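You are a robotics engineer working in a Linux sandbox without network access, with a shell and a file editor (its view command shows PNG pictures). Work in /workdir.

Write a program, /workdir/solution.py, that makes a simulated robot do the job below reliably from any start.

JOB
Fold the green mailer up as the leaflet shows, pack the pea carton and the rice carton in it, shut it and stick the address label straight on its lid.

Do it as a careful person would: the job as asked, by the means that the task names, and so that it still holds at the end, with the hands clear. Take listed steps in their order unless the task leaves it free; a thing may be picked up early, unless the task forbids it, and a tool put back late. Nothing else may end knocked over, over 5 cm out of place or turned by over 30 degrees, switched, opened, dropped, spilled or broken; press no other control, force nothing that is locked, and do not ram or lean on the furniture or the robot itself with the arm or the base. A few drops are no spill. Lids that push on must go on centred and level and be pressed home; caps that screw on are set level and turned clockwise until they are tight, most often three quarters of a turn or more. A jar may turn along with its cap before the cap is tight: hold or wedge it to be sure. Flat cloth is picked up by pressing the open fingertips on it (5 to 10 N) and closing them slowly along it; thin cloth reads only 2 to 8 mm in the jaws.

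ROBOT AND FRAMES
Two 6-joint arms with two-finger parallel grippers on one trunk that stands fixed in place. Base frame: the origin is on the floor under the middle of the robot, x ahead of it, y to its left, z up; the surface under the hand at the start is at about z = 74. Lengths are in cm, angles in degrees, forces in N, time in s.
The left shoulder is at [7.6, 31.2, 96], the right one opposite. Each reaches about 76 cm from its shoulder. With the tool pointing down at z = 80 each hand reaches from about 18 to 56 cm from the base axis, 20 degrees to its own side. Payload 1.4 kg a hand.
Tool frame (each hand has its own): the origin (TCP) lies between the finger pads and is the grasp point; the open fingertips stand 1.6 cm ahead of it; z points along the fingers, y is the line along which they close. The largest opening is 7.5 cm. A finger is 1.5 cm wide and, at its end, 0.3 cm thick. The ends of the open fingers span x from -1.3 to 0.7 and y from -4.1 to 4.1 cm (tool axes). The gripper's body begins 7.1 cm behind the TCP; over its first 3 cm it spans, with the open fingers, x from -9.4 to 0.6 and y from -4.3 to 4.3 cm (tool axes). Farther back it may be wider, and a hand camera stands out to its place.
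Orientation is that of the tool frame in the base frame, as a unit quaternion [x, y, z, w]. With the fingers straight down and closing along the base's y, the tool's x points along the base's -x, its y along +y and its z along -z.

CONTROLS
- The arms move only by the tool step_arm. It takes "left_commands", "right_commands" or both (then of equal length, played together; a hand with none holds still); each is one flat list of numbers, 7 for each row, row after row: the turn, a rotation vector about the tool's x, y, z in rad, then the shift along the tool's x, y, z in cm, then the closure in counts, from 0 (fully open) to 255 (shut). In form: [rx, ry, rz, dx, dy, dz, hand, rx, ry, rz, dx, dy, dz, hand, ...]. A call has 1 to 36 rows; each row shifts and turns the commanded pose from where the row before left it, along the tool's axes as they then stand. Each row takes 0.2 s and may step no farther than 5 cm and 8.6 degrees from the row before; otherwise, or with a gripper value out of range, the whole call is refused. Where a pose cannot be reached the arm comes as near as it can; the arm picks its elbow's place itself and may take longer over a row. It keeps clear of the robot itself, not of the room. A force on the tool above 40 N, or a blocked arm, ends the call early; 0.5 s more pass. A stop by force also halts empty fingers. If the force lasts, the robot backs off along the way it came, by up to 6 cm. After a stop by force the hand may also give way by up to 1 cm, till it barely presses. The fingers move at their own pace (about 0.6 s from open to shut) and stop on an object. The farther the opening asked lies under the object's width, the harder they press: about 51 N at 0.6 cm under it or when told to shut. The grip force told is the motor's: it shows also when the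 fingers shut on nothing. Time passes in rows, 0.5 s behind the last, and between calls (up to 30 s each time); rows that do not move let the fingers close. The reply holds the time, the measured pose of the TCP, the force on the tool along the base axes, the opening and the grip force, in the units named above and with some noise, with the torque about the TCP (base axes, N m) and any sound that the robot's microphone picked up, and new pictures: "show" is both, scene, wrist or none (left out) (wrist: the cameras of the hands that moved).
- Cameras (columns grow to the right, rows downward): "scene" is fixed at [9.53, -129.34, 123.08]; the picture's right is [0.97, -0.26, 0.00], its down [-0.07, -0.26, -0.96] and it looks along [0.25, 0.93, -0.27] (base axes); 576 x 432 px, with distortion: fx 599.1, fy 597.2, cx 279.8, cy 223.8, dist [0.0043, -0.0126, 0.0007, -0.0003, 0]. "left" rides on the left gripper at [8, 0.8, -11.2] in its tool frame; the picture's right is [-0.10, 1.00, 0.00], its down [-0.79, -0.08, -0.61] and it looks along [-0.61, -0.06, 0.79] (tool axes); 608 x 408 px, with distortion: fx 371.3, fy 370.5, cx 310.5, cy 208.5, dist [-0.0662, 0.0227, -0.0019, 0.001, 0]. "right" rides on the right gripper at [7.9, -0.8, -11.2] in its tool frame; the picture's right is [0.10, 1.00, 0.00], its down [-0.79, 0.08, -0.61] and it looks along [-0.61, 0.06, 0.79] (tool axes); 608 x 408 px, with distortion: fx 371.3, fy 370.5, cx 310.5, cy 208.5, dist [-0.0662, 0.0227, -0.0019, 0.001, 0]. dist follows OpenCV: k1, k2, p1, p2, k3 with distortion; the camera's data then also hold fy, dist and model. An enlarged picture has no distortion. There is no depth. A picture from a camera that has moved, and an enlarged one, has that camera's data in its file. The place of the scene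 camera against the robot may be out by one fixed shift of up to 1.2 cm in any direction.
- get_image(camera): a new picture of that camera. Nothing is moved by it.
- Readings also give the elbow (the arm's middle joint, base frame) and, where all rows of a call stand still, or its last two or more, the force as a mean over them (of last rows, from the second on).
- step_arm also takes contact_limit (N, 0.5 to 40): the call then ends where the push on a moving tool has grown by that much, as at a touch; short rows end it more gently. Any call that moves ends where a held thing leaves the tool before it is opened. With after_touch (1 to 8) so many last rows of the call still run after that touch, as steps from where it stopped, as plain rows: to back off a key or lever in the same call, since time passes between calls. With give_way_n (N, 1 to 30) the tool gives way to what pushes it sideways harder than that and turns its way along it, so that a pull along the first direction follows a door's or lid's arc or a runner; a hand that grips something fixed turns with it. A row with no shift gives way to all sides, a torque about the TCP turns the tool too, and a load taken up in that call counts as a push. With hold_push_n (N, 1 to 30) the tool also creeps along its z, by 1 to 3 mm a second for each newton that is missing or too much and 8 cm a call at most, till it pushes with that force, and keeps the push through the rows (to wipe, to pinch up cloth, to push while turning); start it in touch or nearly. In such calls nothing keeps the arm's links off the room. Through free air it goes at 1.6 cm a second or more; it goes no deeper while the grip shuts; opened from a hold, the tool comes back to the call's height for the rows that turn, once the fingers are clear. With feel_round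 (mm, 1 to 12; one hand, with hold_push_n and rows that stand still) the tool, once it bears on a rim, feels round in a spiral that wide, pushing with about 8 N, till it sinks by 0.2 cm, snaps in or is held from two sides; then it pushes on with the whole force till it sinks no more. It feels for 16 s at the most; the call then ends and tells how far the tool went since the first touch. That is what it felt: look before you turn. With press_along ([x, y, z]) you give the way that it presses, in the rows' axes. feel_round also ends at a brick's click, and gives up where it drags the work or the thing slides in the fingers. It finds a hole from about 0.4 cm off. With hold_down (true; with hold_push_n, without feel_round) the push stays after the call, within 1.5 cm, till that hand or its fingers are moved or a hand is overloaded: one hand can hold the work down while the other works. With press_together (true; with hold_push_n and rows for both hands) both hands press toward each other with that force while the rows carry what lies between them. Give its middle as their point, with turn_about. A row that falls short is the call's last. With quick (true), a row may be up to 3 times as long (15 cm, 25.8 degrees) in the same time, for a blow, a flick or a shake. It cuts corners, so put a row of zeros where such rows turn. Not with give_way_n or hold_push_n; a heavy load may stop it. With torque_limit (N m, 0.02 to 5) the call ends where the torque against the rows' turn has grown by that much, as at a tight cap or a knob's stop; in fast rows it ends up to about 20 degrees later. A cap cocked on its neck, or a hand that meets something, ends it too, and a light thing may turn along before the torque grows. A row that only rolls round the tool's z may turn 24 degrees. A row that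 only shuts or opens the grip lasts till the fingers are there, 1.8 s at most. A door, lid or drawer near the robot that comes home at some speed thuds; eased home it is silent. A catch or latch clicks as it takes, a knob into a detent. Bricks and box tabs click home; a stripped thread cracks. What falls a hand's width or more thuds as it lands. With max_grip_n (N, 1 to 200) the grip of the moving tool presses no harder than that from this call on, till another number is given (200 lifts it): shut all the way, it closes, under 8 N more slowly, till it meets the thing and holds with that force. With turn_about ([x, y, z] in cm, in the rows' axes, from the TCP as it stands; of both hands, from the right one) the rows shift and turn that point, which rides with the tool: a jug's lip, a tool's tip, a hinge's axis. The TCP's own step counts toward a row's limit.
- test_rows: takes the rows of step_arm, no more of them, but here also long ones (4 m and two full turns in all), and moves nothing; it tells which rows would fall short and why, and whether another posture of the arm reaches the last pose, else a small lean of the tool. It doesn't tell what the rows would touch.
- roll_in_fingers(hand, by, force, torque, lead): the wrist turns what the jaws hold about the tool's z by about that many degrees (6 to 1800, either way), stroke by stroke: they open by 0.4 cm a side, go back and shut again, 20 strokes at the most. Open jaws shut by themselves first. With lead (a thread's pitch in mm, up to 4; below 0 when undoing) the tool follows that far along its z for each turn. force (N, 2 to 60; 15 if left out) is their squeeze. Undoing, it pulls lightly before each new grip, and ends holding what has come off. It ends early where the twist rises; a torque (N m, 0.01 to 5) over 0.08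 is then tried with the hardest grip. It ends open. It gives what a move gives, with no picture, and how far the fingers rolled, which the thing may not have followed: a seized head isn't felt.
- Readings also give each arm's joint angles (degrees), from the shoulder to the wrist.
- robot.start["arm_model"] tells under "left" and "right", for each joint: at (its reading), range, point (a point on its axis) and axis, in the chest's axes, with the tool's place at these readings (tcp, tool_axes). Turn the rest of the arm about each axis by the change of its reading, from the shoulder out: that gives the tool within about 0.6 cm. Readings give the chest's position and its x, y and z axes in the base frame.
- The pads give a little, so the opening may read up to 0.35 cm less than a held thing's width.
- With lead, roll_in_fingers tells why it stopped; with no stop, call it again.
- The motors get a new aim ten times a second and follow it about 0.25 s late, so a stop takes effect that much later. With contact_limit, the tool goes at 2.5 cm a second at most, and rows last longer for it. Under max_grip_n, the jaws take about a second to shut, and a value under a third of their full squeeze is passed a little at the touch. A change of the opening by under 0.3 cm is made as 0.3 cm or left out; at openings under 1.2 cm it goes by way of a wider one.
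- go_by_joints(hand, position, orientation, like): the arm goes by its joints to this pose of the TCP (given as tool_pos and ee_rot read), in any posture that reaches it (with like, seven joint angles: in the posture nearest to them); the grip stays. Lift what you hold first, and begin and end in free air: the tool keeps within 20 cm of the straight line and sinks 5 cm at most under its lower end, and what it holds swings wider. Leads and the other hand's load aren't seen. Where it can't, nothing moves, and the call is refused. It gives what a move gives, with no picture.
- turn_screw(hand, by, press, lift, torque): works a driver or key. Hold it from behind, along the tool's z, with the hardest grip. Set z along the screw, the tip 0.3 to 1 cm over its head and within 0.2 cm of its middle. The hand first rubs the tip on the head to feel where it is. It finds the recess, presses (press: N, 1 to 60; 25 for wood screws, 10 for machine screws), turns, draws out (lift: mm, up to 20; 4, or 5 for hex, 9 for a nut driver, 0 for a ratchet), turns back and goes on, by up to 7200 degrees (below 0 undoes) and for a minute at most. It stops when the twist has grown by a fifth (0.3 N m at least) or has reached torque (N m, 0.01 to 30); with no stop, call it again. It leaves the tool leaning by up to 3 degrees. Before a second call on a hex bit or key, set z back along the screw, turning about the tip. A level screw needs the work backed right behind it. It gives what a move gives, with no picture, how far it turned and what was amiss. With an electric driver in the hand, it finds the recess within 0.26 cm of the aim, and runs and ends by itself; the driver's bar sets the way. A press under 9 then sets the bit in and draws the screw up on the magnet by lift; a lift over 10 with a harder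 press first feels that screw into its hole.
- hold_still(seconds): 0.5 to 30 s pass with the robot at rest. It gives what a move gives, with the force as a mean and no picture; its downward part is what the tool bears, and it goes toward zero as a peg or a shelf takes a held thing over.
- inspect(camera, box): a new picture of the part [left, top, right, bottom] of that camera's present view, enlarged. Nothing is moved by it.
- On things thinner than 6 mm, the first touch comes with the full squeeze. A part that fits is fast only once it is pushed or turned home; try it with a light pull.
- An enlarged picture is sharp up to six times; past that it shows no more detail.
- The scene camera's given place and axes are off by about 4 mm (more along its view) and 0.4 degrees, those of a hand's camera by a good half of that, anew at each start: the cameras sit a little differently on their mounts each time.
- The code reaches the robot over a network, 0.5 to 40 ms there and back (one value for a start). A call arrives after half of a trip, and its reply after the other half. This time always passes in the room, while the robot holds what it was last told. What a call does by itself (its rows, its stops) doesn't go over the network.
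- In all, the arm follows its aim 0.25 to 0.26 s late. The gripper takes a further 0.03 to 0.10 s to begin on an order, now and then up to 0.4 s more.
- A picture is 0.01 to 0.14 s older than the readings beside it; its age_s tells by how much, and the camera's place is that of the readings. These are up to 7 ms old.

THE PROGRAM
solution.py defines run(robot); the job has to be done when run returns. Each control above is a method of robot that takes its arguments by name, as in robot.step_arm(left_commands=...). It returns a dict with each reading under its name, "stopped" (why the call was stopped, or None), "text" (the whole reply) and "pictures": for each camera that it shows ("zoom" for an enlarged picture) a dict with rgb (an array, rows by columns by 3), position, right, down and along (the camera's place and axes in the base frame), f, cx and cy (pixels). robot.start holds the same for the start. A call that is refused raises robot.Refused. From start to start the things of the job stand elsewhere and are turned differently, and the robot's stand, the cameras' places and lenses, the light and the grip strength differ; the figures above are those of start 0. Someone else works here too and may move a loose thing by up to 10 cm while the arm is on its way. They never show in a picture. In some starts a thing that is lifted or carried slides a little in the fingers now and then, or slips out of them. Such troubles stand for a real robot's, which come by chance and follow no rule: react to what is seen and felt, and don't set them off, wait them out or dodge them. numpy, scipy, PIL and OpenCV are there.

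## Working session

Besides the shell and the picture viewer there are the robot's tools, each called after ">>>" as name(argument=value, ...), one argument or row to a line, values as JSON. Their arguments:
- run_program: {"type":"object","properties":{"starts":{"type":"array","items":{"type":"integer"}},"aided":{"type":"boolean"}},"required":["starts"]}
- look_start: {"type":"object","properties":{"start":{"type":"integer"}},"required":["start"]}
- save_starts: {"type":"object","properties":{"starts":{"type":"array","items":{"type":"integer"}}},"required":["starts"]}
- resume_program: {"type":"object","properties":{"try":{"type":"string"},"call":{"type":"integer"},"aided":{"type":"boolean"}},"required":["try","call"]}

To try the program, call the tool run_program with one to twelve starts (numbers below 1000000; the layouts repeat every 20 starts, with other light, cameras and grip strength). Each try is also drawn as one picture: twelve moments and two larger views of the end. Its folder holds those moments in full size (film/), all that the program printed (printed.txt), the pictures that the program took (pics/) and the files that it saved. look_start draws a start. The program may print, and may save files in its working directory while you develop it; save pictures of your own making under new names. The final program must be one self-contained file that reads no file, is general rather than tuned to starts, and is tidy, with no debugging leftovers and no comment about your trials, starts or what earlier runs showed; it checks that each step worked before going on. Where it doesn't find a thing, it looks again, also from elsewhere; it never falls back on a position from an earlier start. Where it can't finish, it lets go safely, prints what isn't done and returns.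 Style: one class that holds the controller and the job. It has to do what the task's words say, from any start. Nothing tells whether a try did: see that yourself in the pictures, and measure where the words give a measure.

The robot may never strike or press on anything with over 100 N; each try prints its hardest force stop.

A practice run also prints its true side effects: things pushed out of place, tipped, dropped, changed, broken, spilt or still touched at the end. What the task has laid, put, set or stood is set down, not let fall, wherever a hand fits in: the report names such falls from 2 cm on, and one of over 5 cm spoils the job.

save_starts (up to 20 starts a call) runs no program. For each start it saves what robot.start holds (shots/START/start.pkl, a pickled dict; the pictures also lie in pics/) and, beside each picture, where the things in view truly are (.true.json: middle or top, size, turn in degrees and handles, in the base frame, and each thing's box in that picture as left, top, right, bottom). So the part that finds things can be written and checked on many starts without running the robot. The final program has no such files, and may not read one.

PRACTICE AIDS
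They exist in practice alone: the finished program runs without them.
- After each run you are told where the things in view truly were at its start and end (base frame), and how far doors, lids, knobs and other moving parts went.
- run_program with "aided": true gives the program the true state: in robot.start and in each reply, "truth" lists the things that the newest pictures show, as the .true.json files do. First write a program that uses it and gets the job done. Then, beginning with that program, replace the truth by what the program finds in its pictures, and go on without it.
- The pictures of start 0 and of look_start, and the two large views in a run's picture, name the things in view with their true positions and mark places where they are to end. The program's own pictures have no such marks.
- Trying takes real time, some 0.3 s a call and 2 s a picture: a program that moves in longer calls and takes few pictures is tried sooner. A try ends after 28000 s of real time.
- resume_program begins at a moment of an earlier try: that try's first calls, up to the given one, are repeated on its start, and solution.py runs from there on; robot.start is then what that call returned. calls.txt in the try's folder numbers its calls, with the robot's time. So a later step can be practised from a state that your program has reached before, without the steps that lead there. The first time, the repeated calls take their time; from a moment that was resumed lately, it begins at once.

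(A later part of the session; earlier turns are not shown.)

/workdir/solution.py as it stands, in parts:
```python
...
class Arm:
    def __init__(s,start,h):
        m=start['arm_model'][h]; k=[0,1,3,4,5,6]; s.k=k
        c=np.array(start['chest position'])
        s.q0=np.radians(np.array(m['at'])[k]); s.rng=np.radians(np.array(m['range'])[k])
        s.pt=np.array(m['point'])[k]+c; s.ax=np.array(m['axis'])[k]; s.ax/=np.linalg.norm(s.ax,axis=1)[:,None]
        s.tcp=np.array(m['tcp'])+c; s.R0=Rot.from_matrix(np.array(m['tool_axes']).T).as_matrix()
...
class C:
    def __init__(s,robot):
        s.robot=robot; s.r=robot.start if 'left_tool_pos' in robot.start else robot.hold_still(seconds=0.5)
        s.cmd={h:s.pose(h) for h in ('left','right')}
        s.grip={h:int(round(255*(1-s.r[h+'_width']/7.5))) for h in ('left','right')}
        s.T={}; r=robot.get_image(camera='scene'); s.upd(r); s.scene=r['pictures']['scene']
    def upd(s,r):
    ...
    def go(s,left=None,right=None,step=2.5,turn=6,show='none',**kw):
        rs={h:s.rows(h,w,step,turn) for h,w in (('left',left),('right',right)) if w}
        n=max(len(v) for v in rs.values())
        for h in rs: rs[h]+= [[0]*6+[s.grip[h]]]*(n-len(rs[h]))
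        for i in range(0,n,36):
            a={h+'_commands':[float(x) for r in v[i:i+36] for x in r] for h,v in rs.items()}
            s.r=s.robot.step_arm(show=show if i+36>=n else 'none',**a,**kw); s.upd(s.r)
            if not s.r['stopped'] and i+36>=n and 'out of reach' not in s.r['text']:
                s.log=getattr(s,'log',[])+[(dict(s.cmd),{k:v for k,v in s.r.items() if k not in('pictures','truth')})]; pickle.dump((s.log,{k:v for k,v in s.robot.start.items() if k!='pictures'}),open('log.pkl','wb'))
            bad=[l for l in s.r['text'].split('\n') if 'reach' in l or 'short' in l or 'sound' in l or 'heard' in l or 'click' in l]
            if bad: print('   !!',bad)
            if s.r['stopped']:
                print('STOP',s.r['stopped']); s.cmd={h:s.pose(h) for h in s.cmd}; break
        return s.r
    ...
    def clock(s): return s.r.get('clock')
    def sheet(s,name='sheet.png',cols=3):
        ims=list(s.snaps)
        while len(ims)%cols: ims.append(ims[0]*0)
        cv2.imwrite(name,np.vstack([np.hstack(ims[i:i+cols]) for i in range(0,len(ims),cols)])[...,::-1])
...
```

```bash
cd /workdir; python3 tools/ortho0.py | grep '^(' | cut -c1-2500; python3 tools/ortho0.py | grep piv | cut -c1-200
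```

```text
(27.86,7.69) (27.44,8.23) (26.81,8.65) (26.06,8.81) (23.81,8.81) (23.56,8.89) (23.52,9.26) (23.39,9.39) (22.81,9.43) (21.26,13.67) (16.76,13.66) (15.09,12.86) (14.09,12.27) (13.14,11.56) (12.35,10.77) (11.89,9.98) (11.81,9.48) (11.64,9.39) (11.56,9.47) (11.56,10.02) (11.27,10.27) (11.05,13.35) (9.79,15.68) (9.58,15.84) (6.96,15.83) (6.50,15.42) (6.52,10.29) (6.35,10.17) (6.23,10.29) (6.22,10.67) (6.35,11.00) (6.33,15.71) (6.25,15.83) (6.00,15.83) (5.87,15.96) (5.61,21.46) (5.52,21.54) (4.48,21.54) (4.23,21.83) (2.31,21.82) (1.98,21.53) (-1.94,21.51) (-2.23,21.81) (-4.23,21.80) (-4.52,21.51) (-5.52,21.50) (-5.60,21.34) (-5.88,15.96) (-5.96,15.84) (-6.29,15.83) (-6.33,15.75) (-6.32,10.96) (-6.19,10.58) (-6.27,10.25) (-6.36,10.17) (-6.48,10.25) (-6.46,15.29) (-6.50,15.46) (-6.79,15.75) (-6.96,15.83) (-9.71,15.78) (-11.03,13.36) (-11.27,10.23) (-11.48,10.11) (-11.50,2.48) (-11.45,1.15) (-10.95,0.99) (-10.54,0.57) (-10.41,0.24) (-10.41,-0.14) (-10.53,-0.51) (-10.95,-0.93) (-11.32,-1.02) (-11.49,-1.14) (-11.50,-9.56) (-11.46,-10.02) (-11.25,-10.27) (-11.07,-13.18) (-9.69,-15.76) (-6.90,-15.75) (-6.57,-15.46) (-6.48,-15.25) (-6.50,-10.17) (-6.42,-10.08) (-6.29,-10.12) (-6.21,-10.54) (-6.33,-10.92) (-6.36,-15.17) (-6.32,-15.67) (-5.90,-15.83) (-5.72,-19.62) (-5.55,-21.46) (-4.55,-21.45) (-4.21,-21.74) (-4.13,-21.74) (-4.17,-21.66) (-4.05,-21.58) (-2.38,-21.61) (-2.26,-21.74) (-1.96,-21.44) (1.83,-21.43) (2.04,-21.47) (2.29,-21.72) (2.41,-21.60) (4.12,-21.59) (4.16,-21.72) (4.24,-21.72) (4.54,-21.42) (5.54,-21.42) (5.62,-21.13) (5.89,-15.79) (5.98,-15.71) (6.31,-15.67) (6.38,-10.96) (6.21,-10.54) (6.25,-10.13) (6.37,-10.04) (6.50,-10.12) (6.47,-14.96) (6.56,-15.37) (6.98,-15.75) (9.64,-15.74) (9.77,-15.61) (11.05,-13.24) (11.25,-10.15) (11.54,-9.94) (11.54,-9.40) (11.62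,-9.28) (11.83,-9.32) (11.96,-9.98) (12.38,-10.69) (13.21,-11.52) (14.26,-12.27) (16.76,-13.55) (21.26,-13.54) (22.75,-9.36) (22.87,-9.24) (23.45,-9.20) (23.54,-8.78) (23.62,-8.69) (26.12,-8.69) (26.74,-8.56) (27.41,-8.14) (27.99,-7.35) (28.15,-6.56) (28.15,6.69) (28.03,7.36)
(-2.35,21.72) (-2.39,21.64) (-4.14,21.67) (-4.06,21.76)
(-1.96,-9.53) (-1.96,-9.82) (-2.04,-9.90) (-4.42,-9.91) (-4.54,-9.79) (-4.54,-9.58) (-4.42,-9.45) (-2.04,-9.44)
(-1.94,9.89) (-1.94,9.64) (-2.15,9.51) (-4.40,9.51) (-4.52,9.59) (-4.52,9.92) (-4.40,10.01) (-2.32,10.01) (-2.02,9.97)
(4.15,21.70) (2.36,21.70) (2.81,21.78)
(4.54,-9.51) (4.54,-9.84) (4.25,-9.92) (2.29,-9.93) (2.08,-9.89) (1.96,-9.76) (1.96,-9.56) (2.12,-9.43) (4.25,-9.42)
(4.56,9.87) (4.56,9.66) (4.44,9.54) (2.06,9.53) (1.98,9.61) (1.98,9.90) (2.06,9.99) (4.48,9.99)
green mailer left inner wall c [ 0.1 18.9  0. ] piv [ 0.1 16.3  0. ] ax [ 1. -0.  0.] [90.0, 0.0] [array([ 0.1, 20.8,  0. ])]
green mailer right inner wall c [ -0.1 -18.9   0. ] piv [ -0.1 -16.2   0. ] ax [-1.  0.  0.] [90.0, 0.0] [array([ -0.1, -20.7,   0. ])]
green mailer left wall top c [ 0.1 16.   0. ] piv [ 0.1 15.7  0. ] ax [ 1. -0.  0.] [90.0, 0.0] []
green mailer right front ear c [ -8.8 -12.7   0. ] piv [-8.9 -9.9  0. ] ax [-1.  0.  0.] [90.0, 0.0] [array([ -8.3, -14.9,   0. ])]
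green mailer right wall top c [ -0.  -15.9   0. ] piv [ -0.  -15.6   0. ] ax [-1.  0.  0.] [90.0, 0.0] []
green mailer left front ear c [-8.6 12.8  0. ] piv [-8.8 10.   0. ] ax [ 1. -0.  0.] [90.0, 0.0] [array([-8.2, 15. ,  0. ])]
green mailer left outer wall c [ 0.1 13.   0. ] piv [ 0.1 10.3  0. ] ax [ 1. -0.  0.] [90.0, 0.0] []
green mailer right outer wall c [ -0.  -12.9   0. ] piv [ -0.1 -10.3   0. ] ax [-1.  0.  0.] [90.0, 0.0] []
```

View /tmp/a.png

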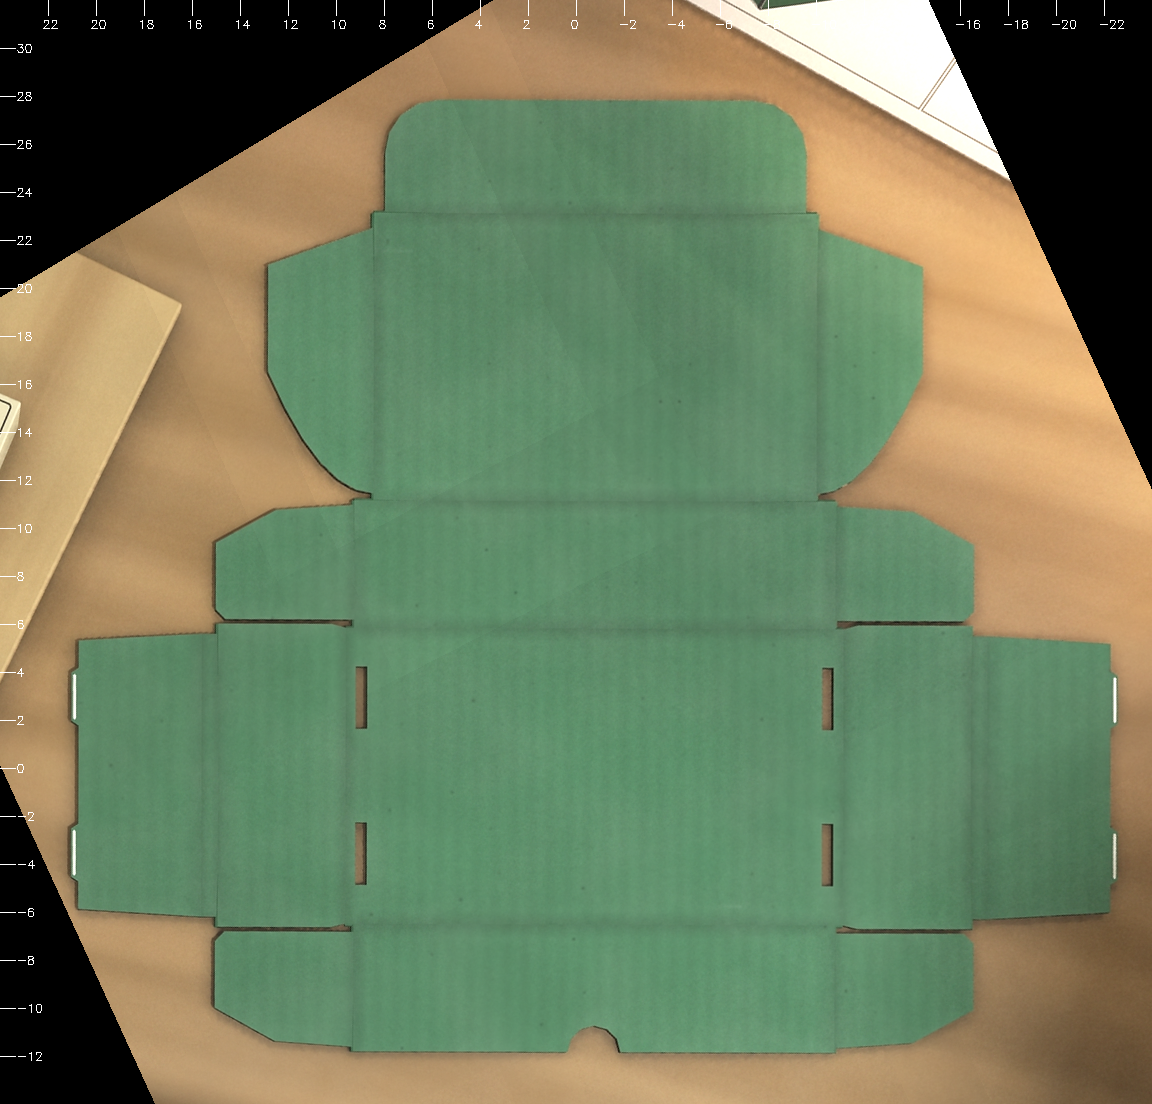

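View /tmp/b.png

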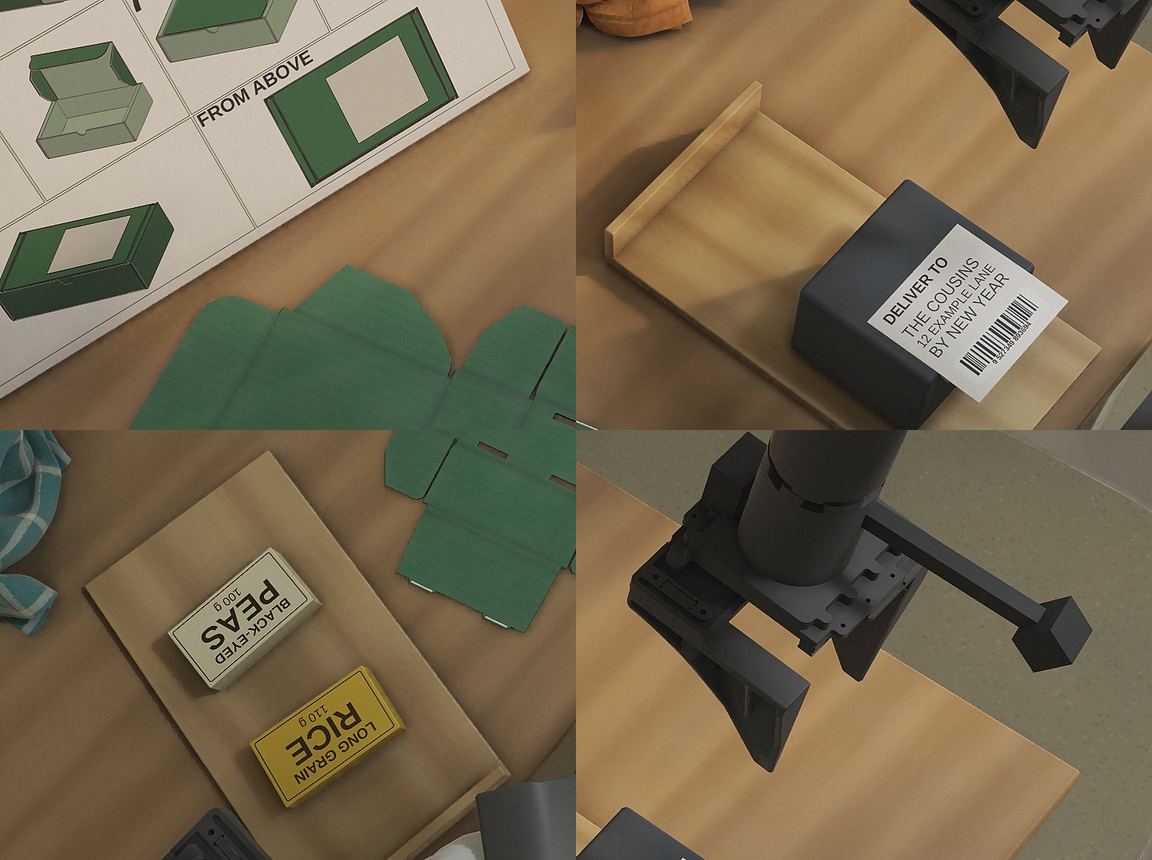

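```bash
cd /workdir; cp /tmp/a.png /workdir/tools/blank.png; python3 tools/maps.py; cat runs/019_start9/solution.py | sed -n '/^def run/,$p'; cat runs/020_start9/solution.py | sed -n '/^def run/,$p'
```

```text
def run(robot):
    c=C(robot); c.frame()
    RL=hand(-55,25,-50)
    c.go(left=[c.tip((0,4,15),RL),c.tip((0,4,2),RL)],right=[c.tip((0,-23,12),hand(90,0,0))])
    c.go(left=[c.tip((-1.6,5.9,-3.5),RL,n=14)])
    g,off=153,(0,-1.5,1.6)
    B=(200,80,440,260)
    for t0,rate in ((12,1.0),):
        RR=hand(90,t0,0)
        c.go(right=[c.tip((0,-23,4),RR,g,off),c.tip((0,-23,-0.5),RR,g,off,n=5),c.tip((0,-17.5,-0.4),RR,g,off,n=8)])
        for q,th in (((0,-17.3,2.2),10),((0,-16.8,3),20),((0,-16.2,3.4),30),((0,-15.5,3.6),40),((0,-14.8,3.6),50),((0,-14,3.4),60),((0,-13,3.2),60)):
            RR=hand(90,t0-rate*th*0.7,0)
            c.go(right=[c.tip(q,RR,g,off,n=2)])
            print(c.where('right',off),c.r['right_wrist_force'],end=''); c.wsnap(str(th),box=B)
        p=c.where('right',off)
        c.go(right=[c.tip((0,p[1]-1,p[2]+1),RR,g,off,n=4),c.tip((0,-24,7),RR,g,off,n=4)]);c.wsnap('free',box=B)
    c.sheet(cols=4)
def run(robot):
    print(list(robot.start.keys()))
    c=C(robot); c.frame()
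    B=(160,40,480,280)
    RR=hand(90,15,0)
    def sn(t): print(c.where('right'),c.r['right_wrist_force'],end=''); c.wsnap(t,box=B)
    c.go(right=[c.tip((0,-23,6),RR),c.tip((0,-22,3),RR),c.tip((0,-14.5,3.5),RR,n=8)]); sn('push')
    c.go(right=[c.tip((0,-19,4),RR,n=4)]); sn('free')
    c.go(right=[c.tip((0,-14.5,3.5),RR,n=4),c.tip((0,-12,2.5),RR,n=4)]); sn('push')
    c.go(right=[c.tip((0,-14.5,3.5),RR,n=4),c.tip((0,-19,4),RR,n=4)]); sn('free')
    c.go(right=[c.tip((0,-14.5,3.5),RR,n=4),c.tip((0,-12,2.5),RR,n=4),c.tip((0,-12,-1),RR,n=6)]); sn('push')
    c.go(right=[c.tip((0,-12,2),RR,n=4),c.tip((0,-14.5,3.5),RR,n=4),c.tip((0,-19,4),RR,n=4)]); sn('free')
    c.go(right=[c.tip((0,-14.5,3.5),RR,n=4),c.tip((0,-12,2.5),RR,n=4),c.tip((0,-12,-1),RR,n=6)]); robot.hold_still(seconds=20); sn('held')
    c.go(right=[c.tip((0,-12,2),RR,n=4),c.tip((0,-14.5,3.5),RR,n=4),c.tip((0,-19,4),RR,n=4)]); sn('free')
    robot.hold_still(seconds=20); sn('wait')
    c.snaps=c.snaps[:8]
    c.sheet(cols=4)
```

View /tmp/a.png

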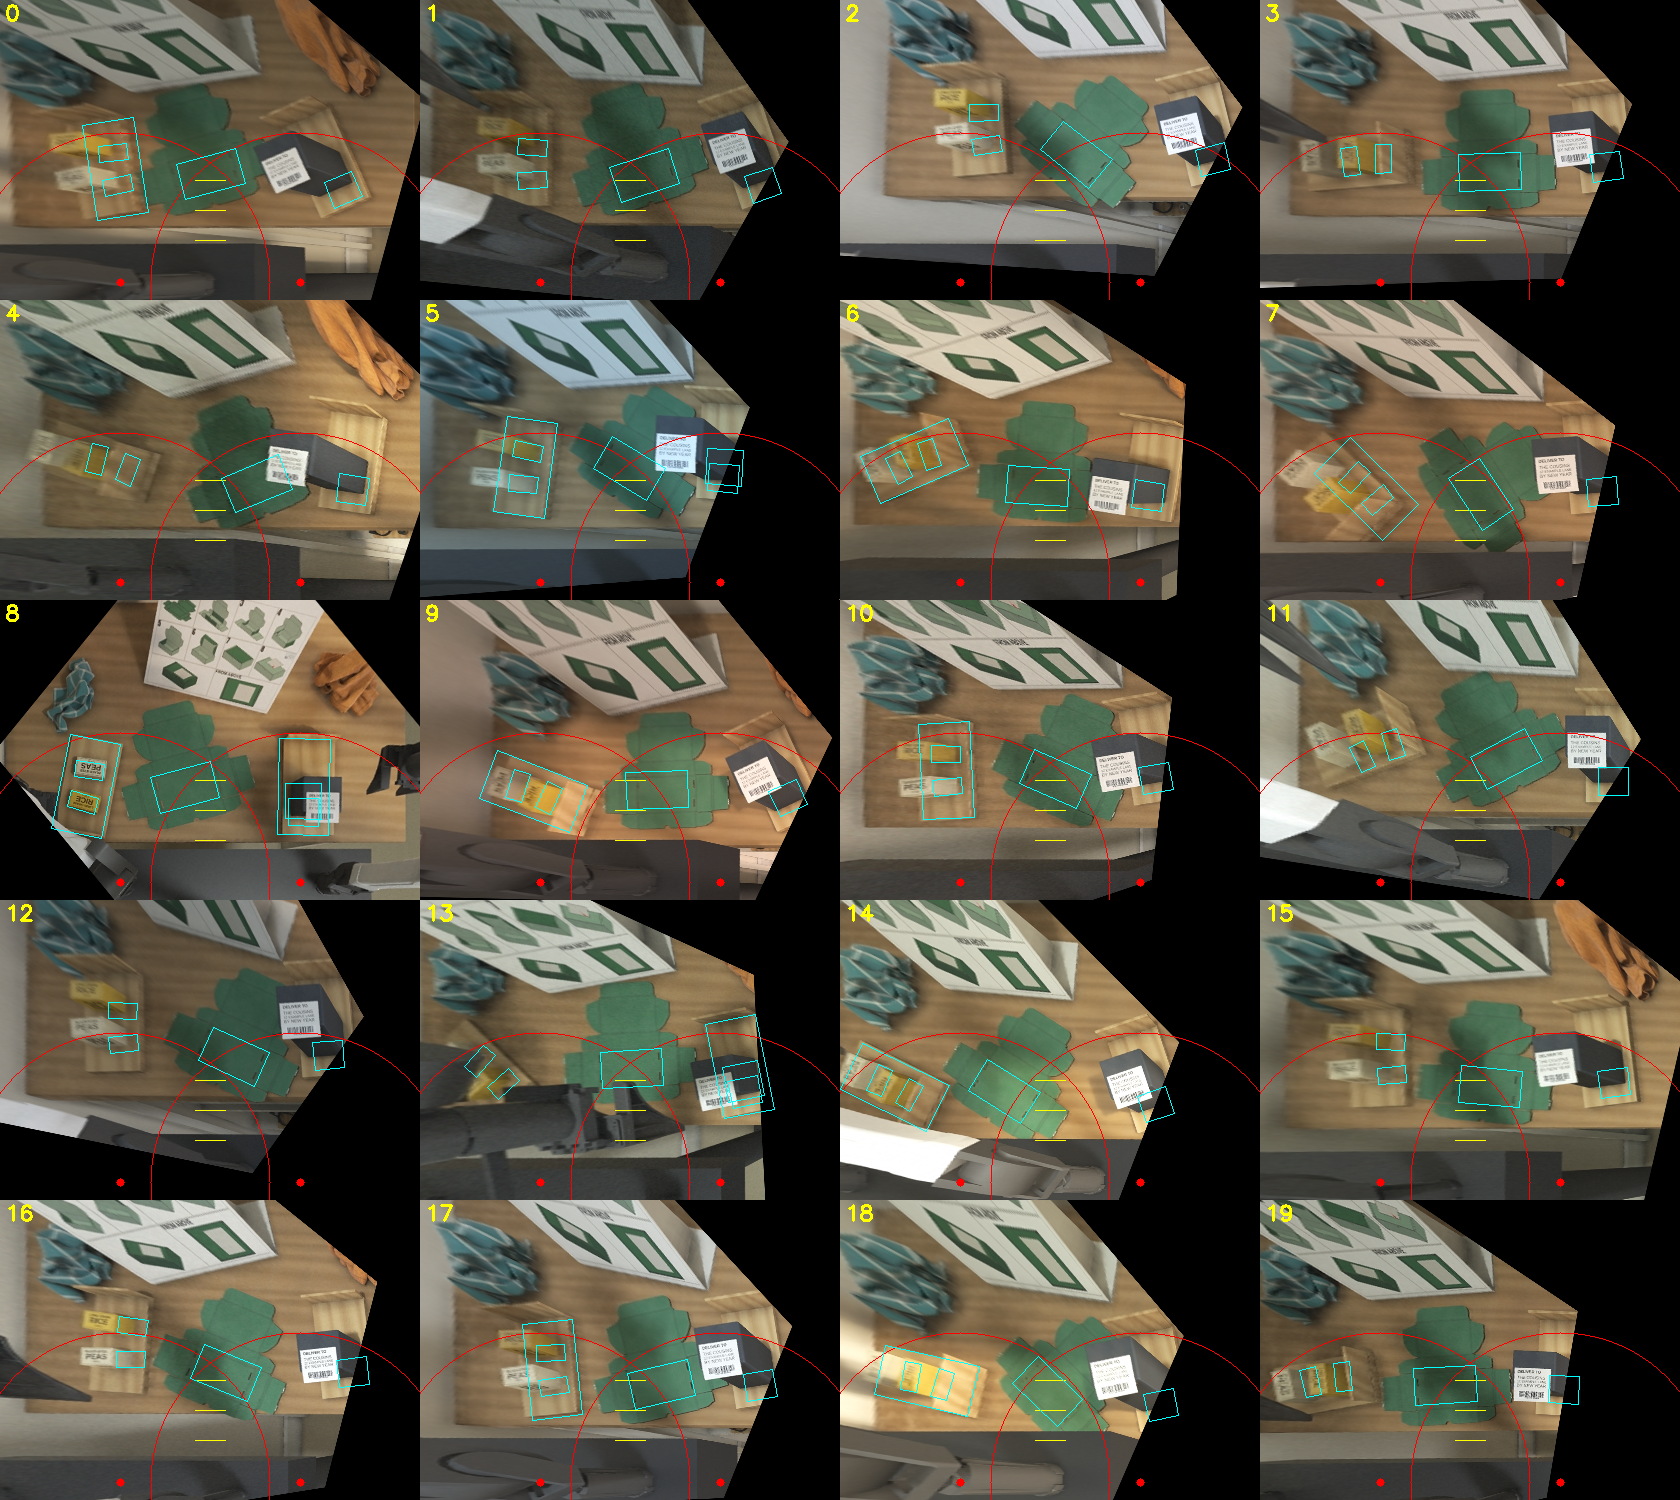

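```bash
cd /workdir; cat > tools/lib2.py <<'EOF'
import json, pickle, time
import numpy as np, cv2
from scipy.spatial.transform import Rotation as Rot
np.set_printoptions(precision=1, suppress=True, linewidth=160)
DOWN=np.diag([-1.,1,-1]); MIR=np.diag([1.,-1,1])
def rz(a): return Rot.from_euler('z',a,degrees=True).as_matrix()
def ry(a): return Rot.from_euler('y',a,degrees=True).as_matrix()
def rx(a): return Rot.from_euler('x',a,degrees=True).as_matrix()
def sind(a): return np.sin(np.radians(a))
def cosd(a): return np.cos(np.radians(a))
def H(fwd=0,inw=0,yaw=0): return ry(-fwd)@rx(inw)@rz(yaw)@DOWN
def P(q,R,w=0.,f=0,n=1,z=1.6,x=0.):
    """right-hand terms; f=+-1: point is on the pad of the finger at tool +-y"""
    return (np.array(q,float),R,w,np.array([x,f*w/2,z]),n)
HANDS=('left','right')
class C:
    def __init__(s,robot):
        s.robot=robot; s.r=robot.start if 'left_tool_pos' in robot.start else robot.hold_still(seconds=0.5)
        s.cmd={h:s.pose(h) for h in HANDS}
        s.w={h:s.r[h+'_width'] for h in HANDS}; s.off={h:np.array([0,0,1.6]) for h in HANDS}
        s.T={}; r=robot.get_image(camera='scene'); s.upd(r); s.scene=r['pictures']['scene']; s.snaps=[]; s.frame(); s.n=1
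    def upd(s,r):
        for t in r.get('truth',[]) or []: s.T[t['name']]=t
    def pose(s,h): return np.array(s.r[h+'_tool_pos'],float), Rot.from_quat(s.r[h+'_ee_rot']).as_matrix()
    def frame(s):
        m=s.T['green mailer']; s.phi=m['yaw']+90; s.o=np.array([m['centre'][0],m['centre'][1],74.]); s.M=rz(s.phi)
    def W(s,u,v,z): return s.o+s.M@np.array([u,v,z],float)
    def world(s,h,wp):
        q,R,w,off,n=wp
        if h=='left': q=MIR@q; R=MIR@R@MIR; off=MIR@off
        R=s.M@R; s.off[h]=off
        return s.W(*q)-R@off,R,w,n
    def go(s,left=(),right=(),step=3,turn=7,show='none',**kw):
        ways={h:[s.world(h,w) for w in v] for h,v in (('left',left),('right',right)) if v}
        rs={h:[] for h in ways}
        for i in range(max(len(v) for v in ways.values())):
            n=1; seg={}
            for h,v in ways.items():
                p1,R1,w,k=v[min(i,len(v)-1)]; p,R=s.cmd[h]
                rv=Rot.from_matrix(R.T@R1).as_rotvec(); seg[h]=(p1,R1,w,rv)
                n=int(max(n,k if i<len(v) else 1,np.ceil(np.linalg.norm(p1-p)/step),np.ceil(np.degrees(np.linalg.norm(rv))/turn)))
            for h,(p1,R1,w,rv) in seg.items():
                p,R=s.cmd[h]; d=(p1-p)/n; w0=s.w[h]
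                for j in range(n):
                    rs[h].append(list(rv/n)+list(R.T@d)+[int(round(255*(1-np.clip(w0+(w-w0)*(j+1)/n,0,7.5)/7.5)))]); R=R@Rot.from_rotvec(rv/n).as_matrix()
                s.cmd[h]=(p1,R1); s.w[h]=w
        n=max(len(v) for v in rs.values())
        for i in range(0,n,36):
            a={h+'_commands':[float(x) for r in v[i:i+36] for x in r] for h,v in rs.items()}
            s.r=s.robot.step_arm(show=show if i+36>=n else 'none',**a,**kw); s.upd(s.r); s.n+=1
            bad=[l for l in s.r['text'].split('\n') if any(k in l for k in ('reach','short','sound','heard','click','left the','thud'))]
            if bad: print('   !!',[b[:260] for b in bad])
            if s.r['stopped'] or any('reach' in b for b in bad):
                print('STOP',s.r['stopped']); s.cmd={h:s.pose(h) for h in s.cmd}; return False
        return True
    def where(s,h):
        p,R=s.pose(h); q=s.M.T@(p+R@s.off[h]-s.o)
        return MIR@q if h=='left' else q
    def force(s,h):
        q=s.M.T@np.array(s.r[h+'_wrist_force']); return MIR@q if h=='left' else q
    def say(s,tag,*hs):
        print(tag,*[f"{h[0].upper()}{s.where(h)} F{np.round(s.force(h)).astype(int)} w{s.r[h+'_width']:.2f}" for h in hs])
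    def zoom(s,Pt,size):
        c=s.scene
        d=np.array(Pt)-c['position']; z=d@c['along']
        u=c['f']*(d@c['right'])/z+c['cx']; v=c['f']*(d@c['down'])/z+c['cy']; w=c['f']*size/z/2
        u=np.clip(u,w,576-w); v=np.clip(v,.75*w,432-.75*w)
        r=s.robot.inspect(camera='scene',box=[int(max(0,u-w)),int(max(0,v-.75*w)),int(min(576,u+w)),int(min(432,v+.75*w))]); s.upd(r); s.n+=1
        return r['pictures']['zoom']['rgb']
    def ang(s,n): return s.T.get('green mailer '+n,{}).get('now',0)
    def angles(s):
        return ' '.join(''.join(w[0] for w in n[13:].split())+'='+str(round(t['now'])) for n,t in sorted(s.T.items()) if 'now' in t and abs(t['now'])>2.5)
    def snap(s,tag,cam='scene',q=(0,0,5),size=48,box=None):
        if cam=='scene': im=s.zoom(s.W(*q),size)
        elif box: r=s.robot.inspect(camera=cam,box=list(box)); s.upd(r); im=r['pictures']['zoom']['rgb']; s.n+=1
        else: r=s.robot.get_image(camera=cam); s.upd(r); im=r['pictures'][cam]['rgb']; s.n+=1
        m=s.T['green mailer']
        print(f'[{s.n}]',tag,s.angles(),'|',*m['centre'][:2],m['yaw']+90,m['tilt'] or '')
        im=cv2.resize(im,(448,320),interpolation=cv2.INTER_AREA); im=(255*(im/255.)**0.75).astype('u1'); cv2.putText(im,tag,(5,20),0,0.7,(255,255,0),2)
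        s.snaps.append(im); s.sheet()
    def sheet(s,name='sheet.png'):
        ims=list(s.snaps)[-12:]; cols=3 if len(ims)<=9 else 4
        while len(ims)%cols: ims.append(ims[0]*0)
        cv2.imwrite(name,np.vstack([np.hstack(ims[i:i+cols]) for i in range(0,len(ims),cols)])[...,::-1])
EOF
cat > tools/mk.sh <<'EOF'
#!/bin/bash
cat /workdir/tools/lib2.py - > /workdir/solution.py
EOF
tools/mk.sh <<'EOF'
def run(robot):
    c=C(robot)
    R=H(10,10,0)
    both=lambda *w:c.go(w,w)
    both(P((0,-14,15),R),P((0,-14,2),R))
    both(P((0,-14,-1.2),R,n=8)); c.say('press',*HANDS); c.snap('press')
    o=c.o.copy()
    c.o=o+[5,0,0]; both(P((0,-14,-1.2),R,n=10)); c.say('drag',*HANDS); c.snap('drag+5x')
    c.o=o+[5,6,0]; both(P((0,-14,-1.2),R,n=10)); c.say('drag',*HANDS); c.snap('drag+6y')
    for a in (5,10,15,20): c.M=rz(c.phi+a); both(P((0,-14,-1.2),R,n=3))
    c.say('rot',*HANDS); c.snap('rot20')
    c.M=rz(c.phi); c.o=o+[0,2,0]; both(P((0,-14,-1.2),R,n=20)); c.say('back',*HANDS); c.snap('back')
    both(P((0,-14,6),R,n=5)); c.snap('up'); c.frame()
    c.go(left=[P((0,-24,15),R)],right=[P((-4.8,-4,10),H(8,0,90),7.5,-1),P((-4.8,-4,2.5),H(8,0,90),7.5,-1)])
    c.go(right=[P((-4.8,-4,-2.5),H(6,0,90),7.5,-1,n=10)]); c.say('land','right'); c.snap('land','right')
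    c.go(right=[P((-4.8,-4,-3),H(0,0,90),7.5,-1,n=3)]); c.say('land','right')
    c.go(right=[P((-8,-4,-3),H(0,0,90),3,0,n=8)],max_grip_n=12); c.say('squeeze','right'); c.snap('squeeze','right')
    for b in (10,20,30):
        c.go(right=[P((-4.8,-4,-3),H(-b,0,90),3,-c.r['right_width']/3,n=5)]); c.say(b,'right'); c.snap(str(b),'right')
EOF
```

```text
(no output)
```

>>> run_program(
  starts=[9],
  aided=true,
)

```text
start 9: the program ran to its end; ended at 61 s after 29 calls; force stops 0; side effects: parcel is still touched; picture: runs/021_start9/film.png
truly, at the start (base frame, cm): green mailer middle [36.7, -9.1, 74.1], turned -88.0 degrees; pea carton middle [38.0, 37.3, 76.3], turned 162.0 degrees; green mailer inside top [37.1, -9.1, 74.3], turned -88.0 degrees; rice carton middle [34.1, 27.0, 76.3], turned 155.0 degrees; address label middle [34.0, -52.8, 82.4], turned -65.0 degrees; green mailer left inner wall middle [36.0, 9.8, 74.1], turned to 0.0 degrees (shut 90.0, open 0.0); green mailer left wall top middle [36.1, 6.9, 74.1], turned to 0.0 degrees (shut 90.0, open 0.0); green mailer left front ear middle [27.6, 3.3, 74.1], turned to -0.0 degrees (shut 90.0, open 0.0); green mailer left outer wall middle [36.2, 3.9, 74.1], turned to 0.0 degrees (shut 90.0, open 0.0); green mailer front wall middle [27.9, -9.4, 74.1], turned to 0.0 degrees (shut 90.0, open 0.0); green mailer right front ear middle [28.4, -22.1, 74.1], turned to -0.0 degrees (shut 90.0, open 0.0); green mailer left back ear middle [44.9, 3.9, 74.1], turned to 0.0 degrees (shut 90.0, open 0.0); green mailer right outer wall middle [37.1, -22.1, 74.1], turned to 0.0 degrees (shut 90.0, open 0.0); green mailer right wall top middle [37.2, -25.1, 74.1], turned to 0.0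 degrees (shut 90.0, open 0.0); parcel goods board middle [36.1, 32.2, 75.9], turned 159.0 degrees; green mailer right inner wall middle [37.3, -28.0, 74.1], turned to 0.0 degrees (shut 90.0, open 0.0)
truly, at the end (base frame, cm): green mailer middle [38.1, -7.6, 74.1], turned -90.0 degrees; pea carton middle [38.0, 38.0, 76.3], turned 163.0 degrees; green mailer inside top [38.5, -7.6, 74.3], turned -90.0 degrees; rice carton middle [34.2, 27.7, 76.3], turned 156.0 degrees; address label middle [34.0, -52.8, 82.4], turned -65.0 degrees; green mailer front wall middle [29.3, -7.6, 74.3], turned to 2.4 degrees (shut 90.0, open 0.0); green mailer right front ear middle [29.3, -20.3, 74.3], turned to 0.0 degrees (shut 90.0, open 0.0); green mailer right outer wall middle [38.0, -20.6, 74.2], turned to 0.1 degrees (shut 90.0, open 0.0); green mailer right wall top middle [38.0, -23.6, 74.2], turned to 0.5 degrees (shut 90.0, open 0.0); green mailer back wall middle [46.9, -7.7, 74.2], turned to -0.0 degrees (shut 90.0, open 0.0); green mailer right inner wall middle [38.0, -26.6, 74.2], turned to -0.0 degrees (shut 90.0, open 0.0); green mailer left front ear middle [29.4, 5.1, 74.3], turned to 0.0 degrees (shut 90.0, open 0.0); green mailer left inner wall middle [38.1, 11.3, 74.2], turned to 0.0 degrees (shut 90.0, open 0.0); green mailer right back ear middle [46.7, -20.4, 74.2], turned to 0.0 degrees (shut 90.0, open 0.0); green mailer left outer wall middle [38.1, 5.4, 74.2], turned to 0.0 degrees (shut 90.0, open 0.0); green mailer left wall top middle [38.1, 8.3, 74.2], turned to 0.2 degrees (shut 90.0, open 0.0)
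truly, parts that move: green mailer left inner wall turns from 90 (shut) to 0 (open) degrees: 0 at the start, 0 to 0.1 on the way, 0 at the end; green mailer left wall top turns from 90 (shut) to 0 (open) degrees: 0 at the start, 0 to 0.3 on the way, 0.2 at the end; green mailer left front ear turns from 90 (shut) to 0 (open) degrees: -0 at the start, -0 to -0 on the way, 0 at the end; green mailer left outer wall turns from 90 (shut) to 0 (open) degrees: 0 at the start, 0 to 0 on the way, 0 at the end; green mailer front wall turns from 90 (shut) to 0 (open) degrees: 0 at the start, 0 to 12.8 on the way, 2.4 at the end; green mailer right front ear turns from 90 (shut) to 0 (open) degrees: -0 at the start, -0 to -0 on the way, 0 at the end; green mailer left back ear turns from 90 (shut) to 0 (open) degrees: 0 at the start, 0 to 0 on the way, 0 at the end; green mailer right outer wall turns from 90 (shut) to 0 (open) degrees: 0 at the start, 0 to 0.1 on the way, 0.1 at the end
press L[  0.2 -13.9   0.1] F[-1 -2  7] w0.00 R[  0.2 -14.    0.2] F[-4 -1 11] w0.00
[4] press  | 36.7 -9.1 2.0 
drag L[ -2.7 -14.1   0.1] F[-7 -3  8] w0.00 R[ -3.6 -13.9   0.1] F[-8 -1 12] w0.00
[6] drag+5x  | 38.0 -9.1 1.0 
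drag L[  0.1 -11.3   0. ] F[3 5 3] w0.00 R[ -1.4 -16.6   0.2] F[-6 -6 10] w0.00
[8] drag+6y  | 40.1 -6.6 0.0 
rot L[  2.4 -12.2  -0. ] F[6 3 2] w0.00 R[ -3.8 -14.4   0.3] F[-11  -1   8] w0.00
[13] rot20  | 40.4 -6.4 4.0 
back L[  1.8 -14.1   0.1] F[-1 -4  6] w0.00 R[  3.6 -13.    0.2] F[6 1 2] w0.00
[15] back  | 38.9 -7.6 0.0 
[17] up  | 38.4 -7.7 0.0 
land R[-4.9 -3.9  0.9] F[-4  0 30] w7.45
[20] land  | 38.4 -7.7 0.0 
land R[-4.9 -3.9  0.2] F[-7  0 24] w7.42
squeeze R[-8.2 -3.9  0.2] F[-7  0 24] w6.08
[23] squeeze  | 38.3 -7.7 0.0 
10 R[-5.2 -3.9  0.3] F[-5  1 19] w6.05
[25] 10 fw=13 | 38.3 -7.7 0.0 
20 R[-4.5 -3.9  0.1] F[ 1  2 16] w3.96
[27] 20  | 38.2 -7.7 0.0 
30 R[-5.1 -3.8  0.4] F[-1  1 12] w2.95
[29] 30  | 38.1 -7.6 0.0
```

View /workdir/runs/021_start9/sheet.png

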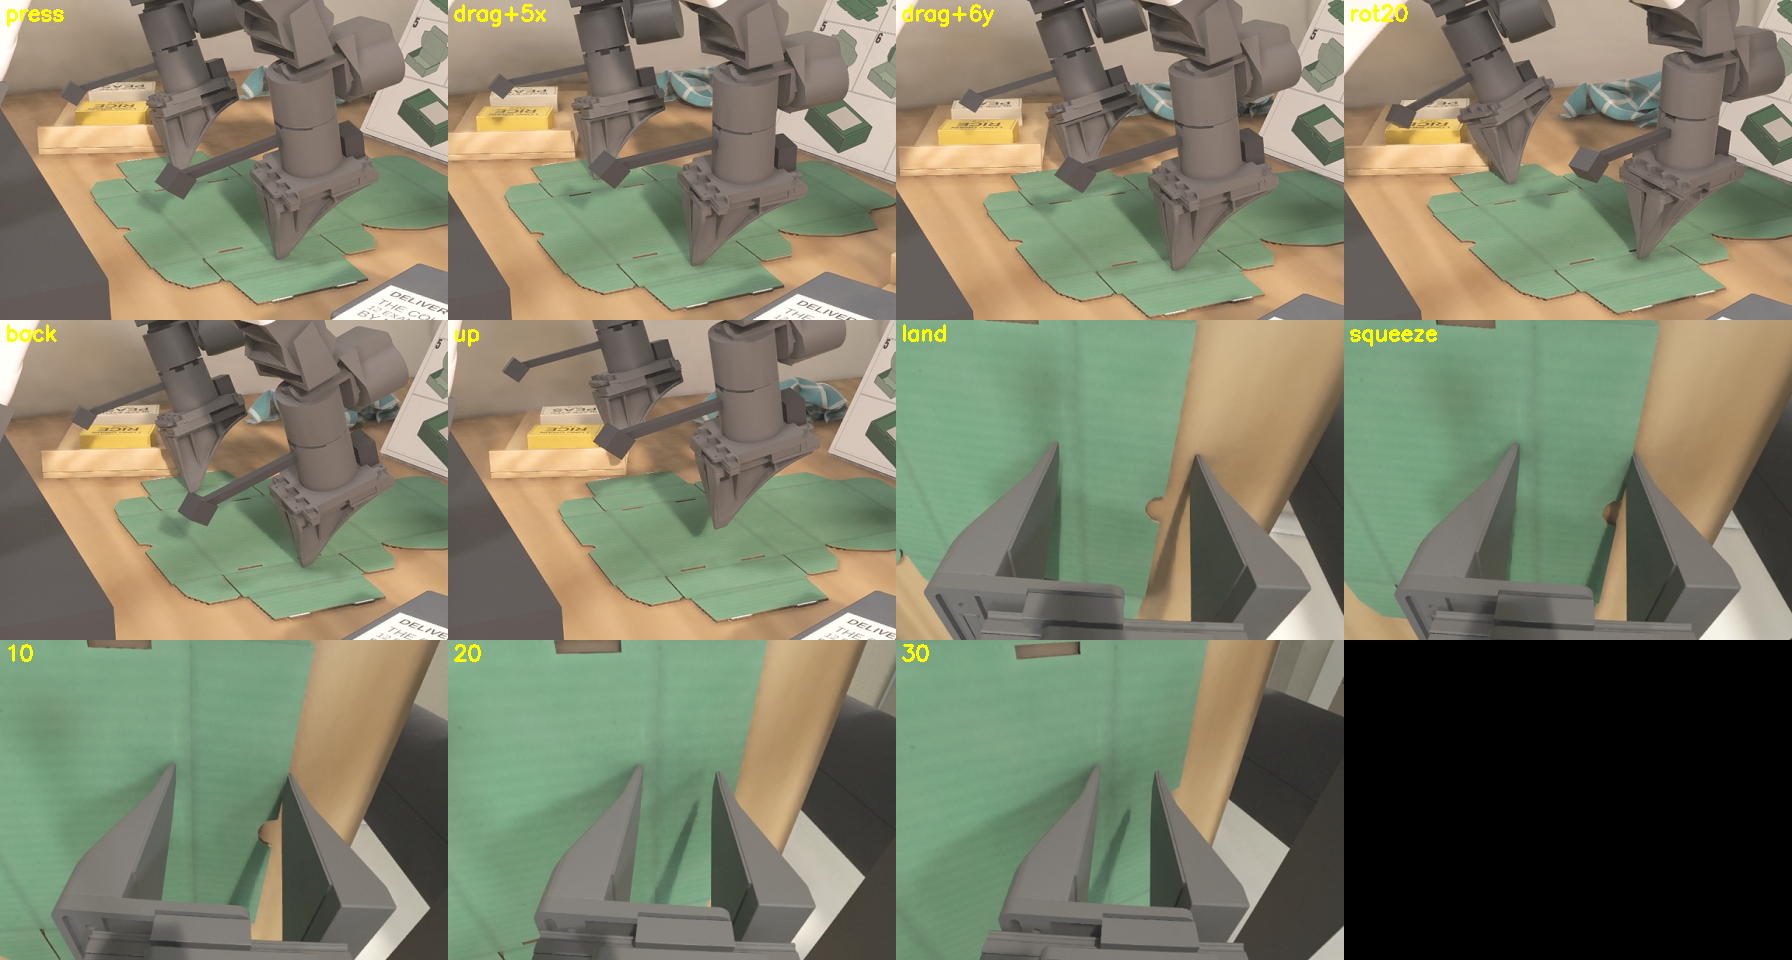

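```bash
cd /workdir; tools/mk.sh <<'EOF'
def run(robot):
    c=C(robot)
    x=c.o[0]; y=c.o[1]
    k={(37,-9):0}.get((round(x),round(y)),None)
    print('pose',c.o,c.phi)
    comp=5.5; t0=12
    RL=H(3,28,50); v=-4
    c.go(left=[P((0,2,15),RL),P((0,2,2),RL)],right=[P((-13,v,14),H(0,0,90),3,1),P((-13,v,4),H(t0,0,90),3,1)])
    c.go(left=[P((-1.8,-0.5,-4),RL,n=12)],right=[P((-13,v,-0.5),H(t0,0,90),3,1,n=6)]); c.say('land',*HANDS)
    c.go(right=[P((-11.45+comp,v,-0.3),H(t0,0,90),3,1,n=8)]); c.say('push',*HANDS); c.snap('push','right',box=(160,40,480,280))
    for q,t in (((comp+0.3,v,3),8),((comp+0.3,v,4.5),0),((comp,v,5),-5)):
        c.go(right=[P(np.array(q)+[-11.45,0,0],H(t,0,90),3,1,n=4)]); c.say('',*HANDS); c.snap('lift','right',box=(160,40,480,280))
    c.snap('side')
EOF
```

```text
(no output)
```

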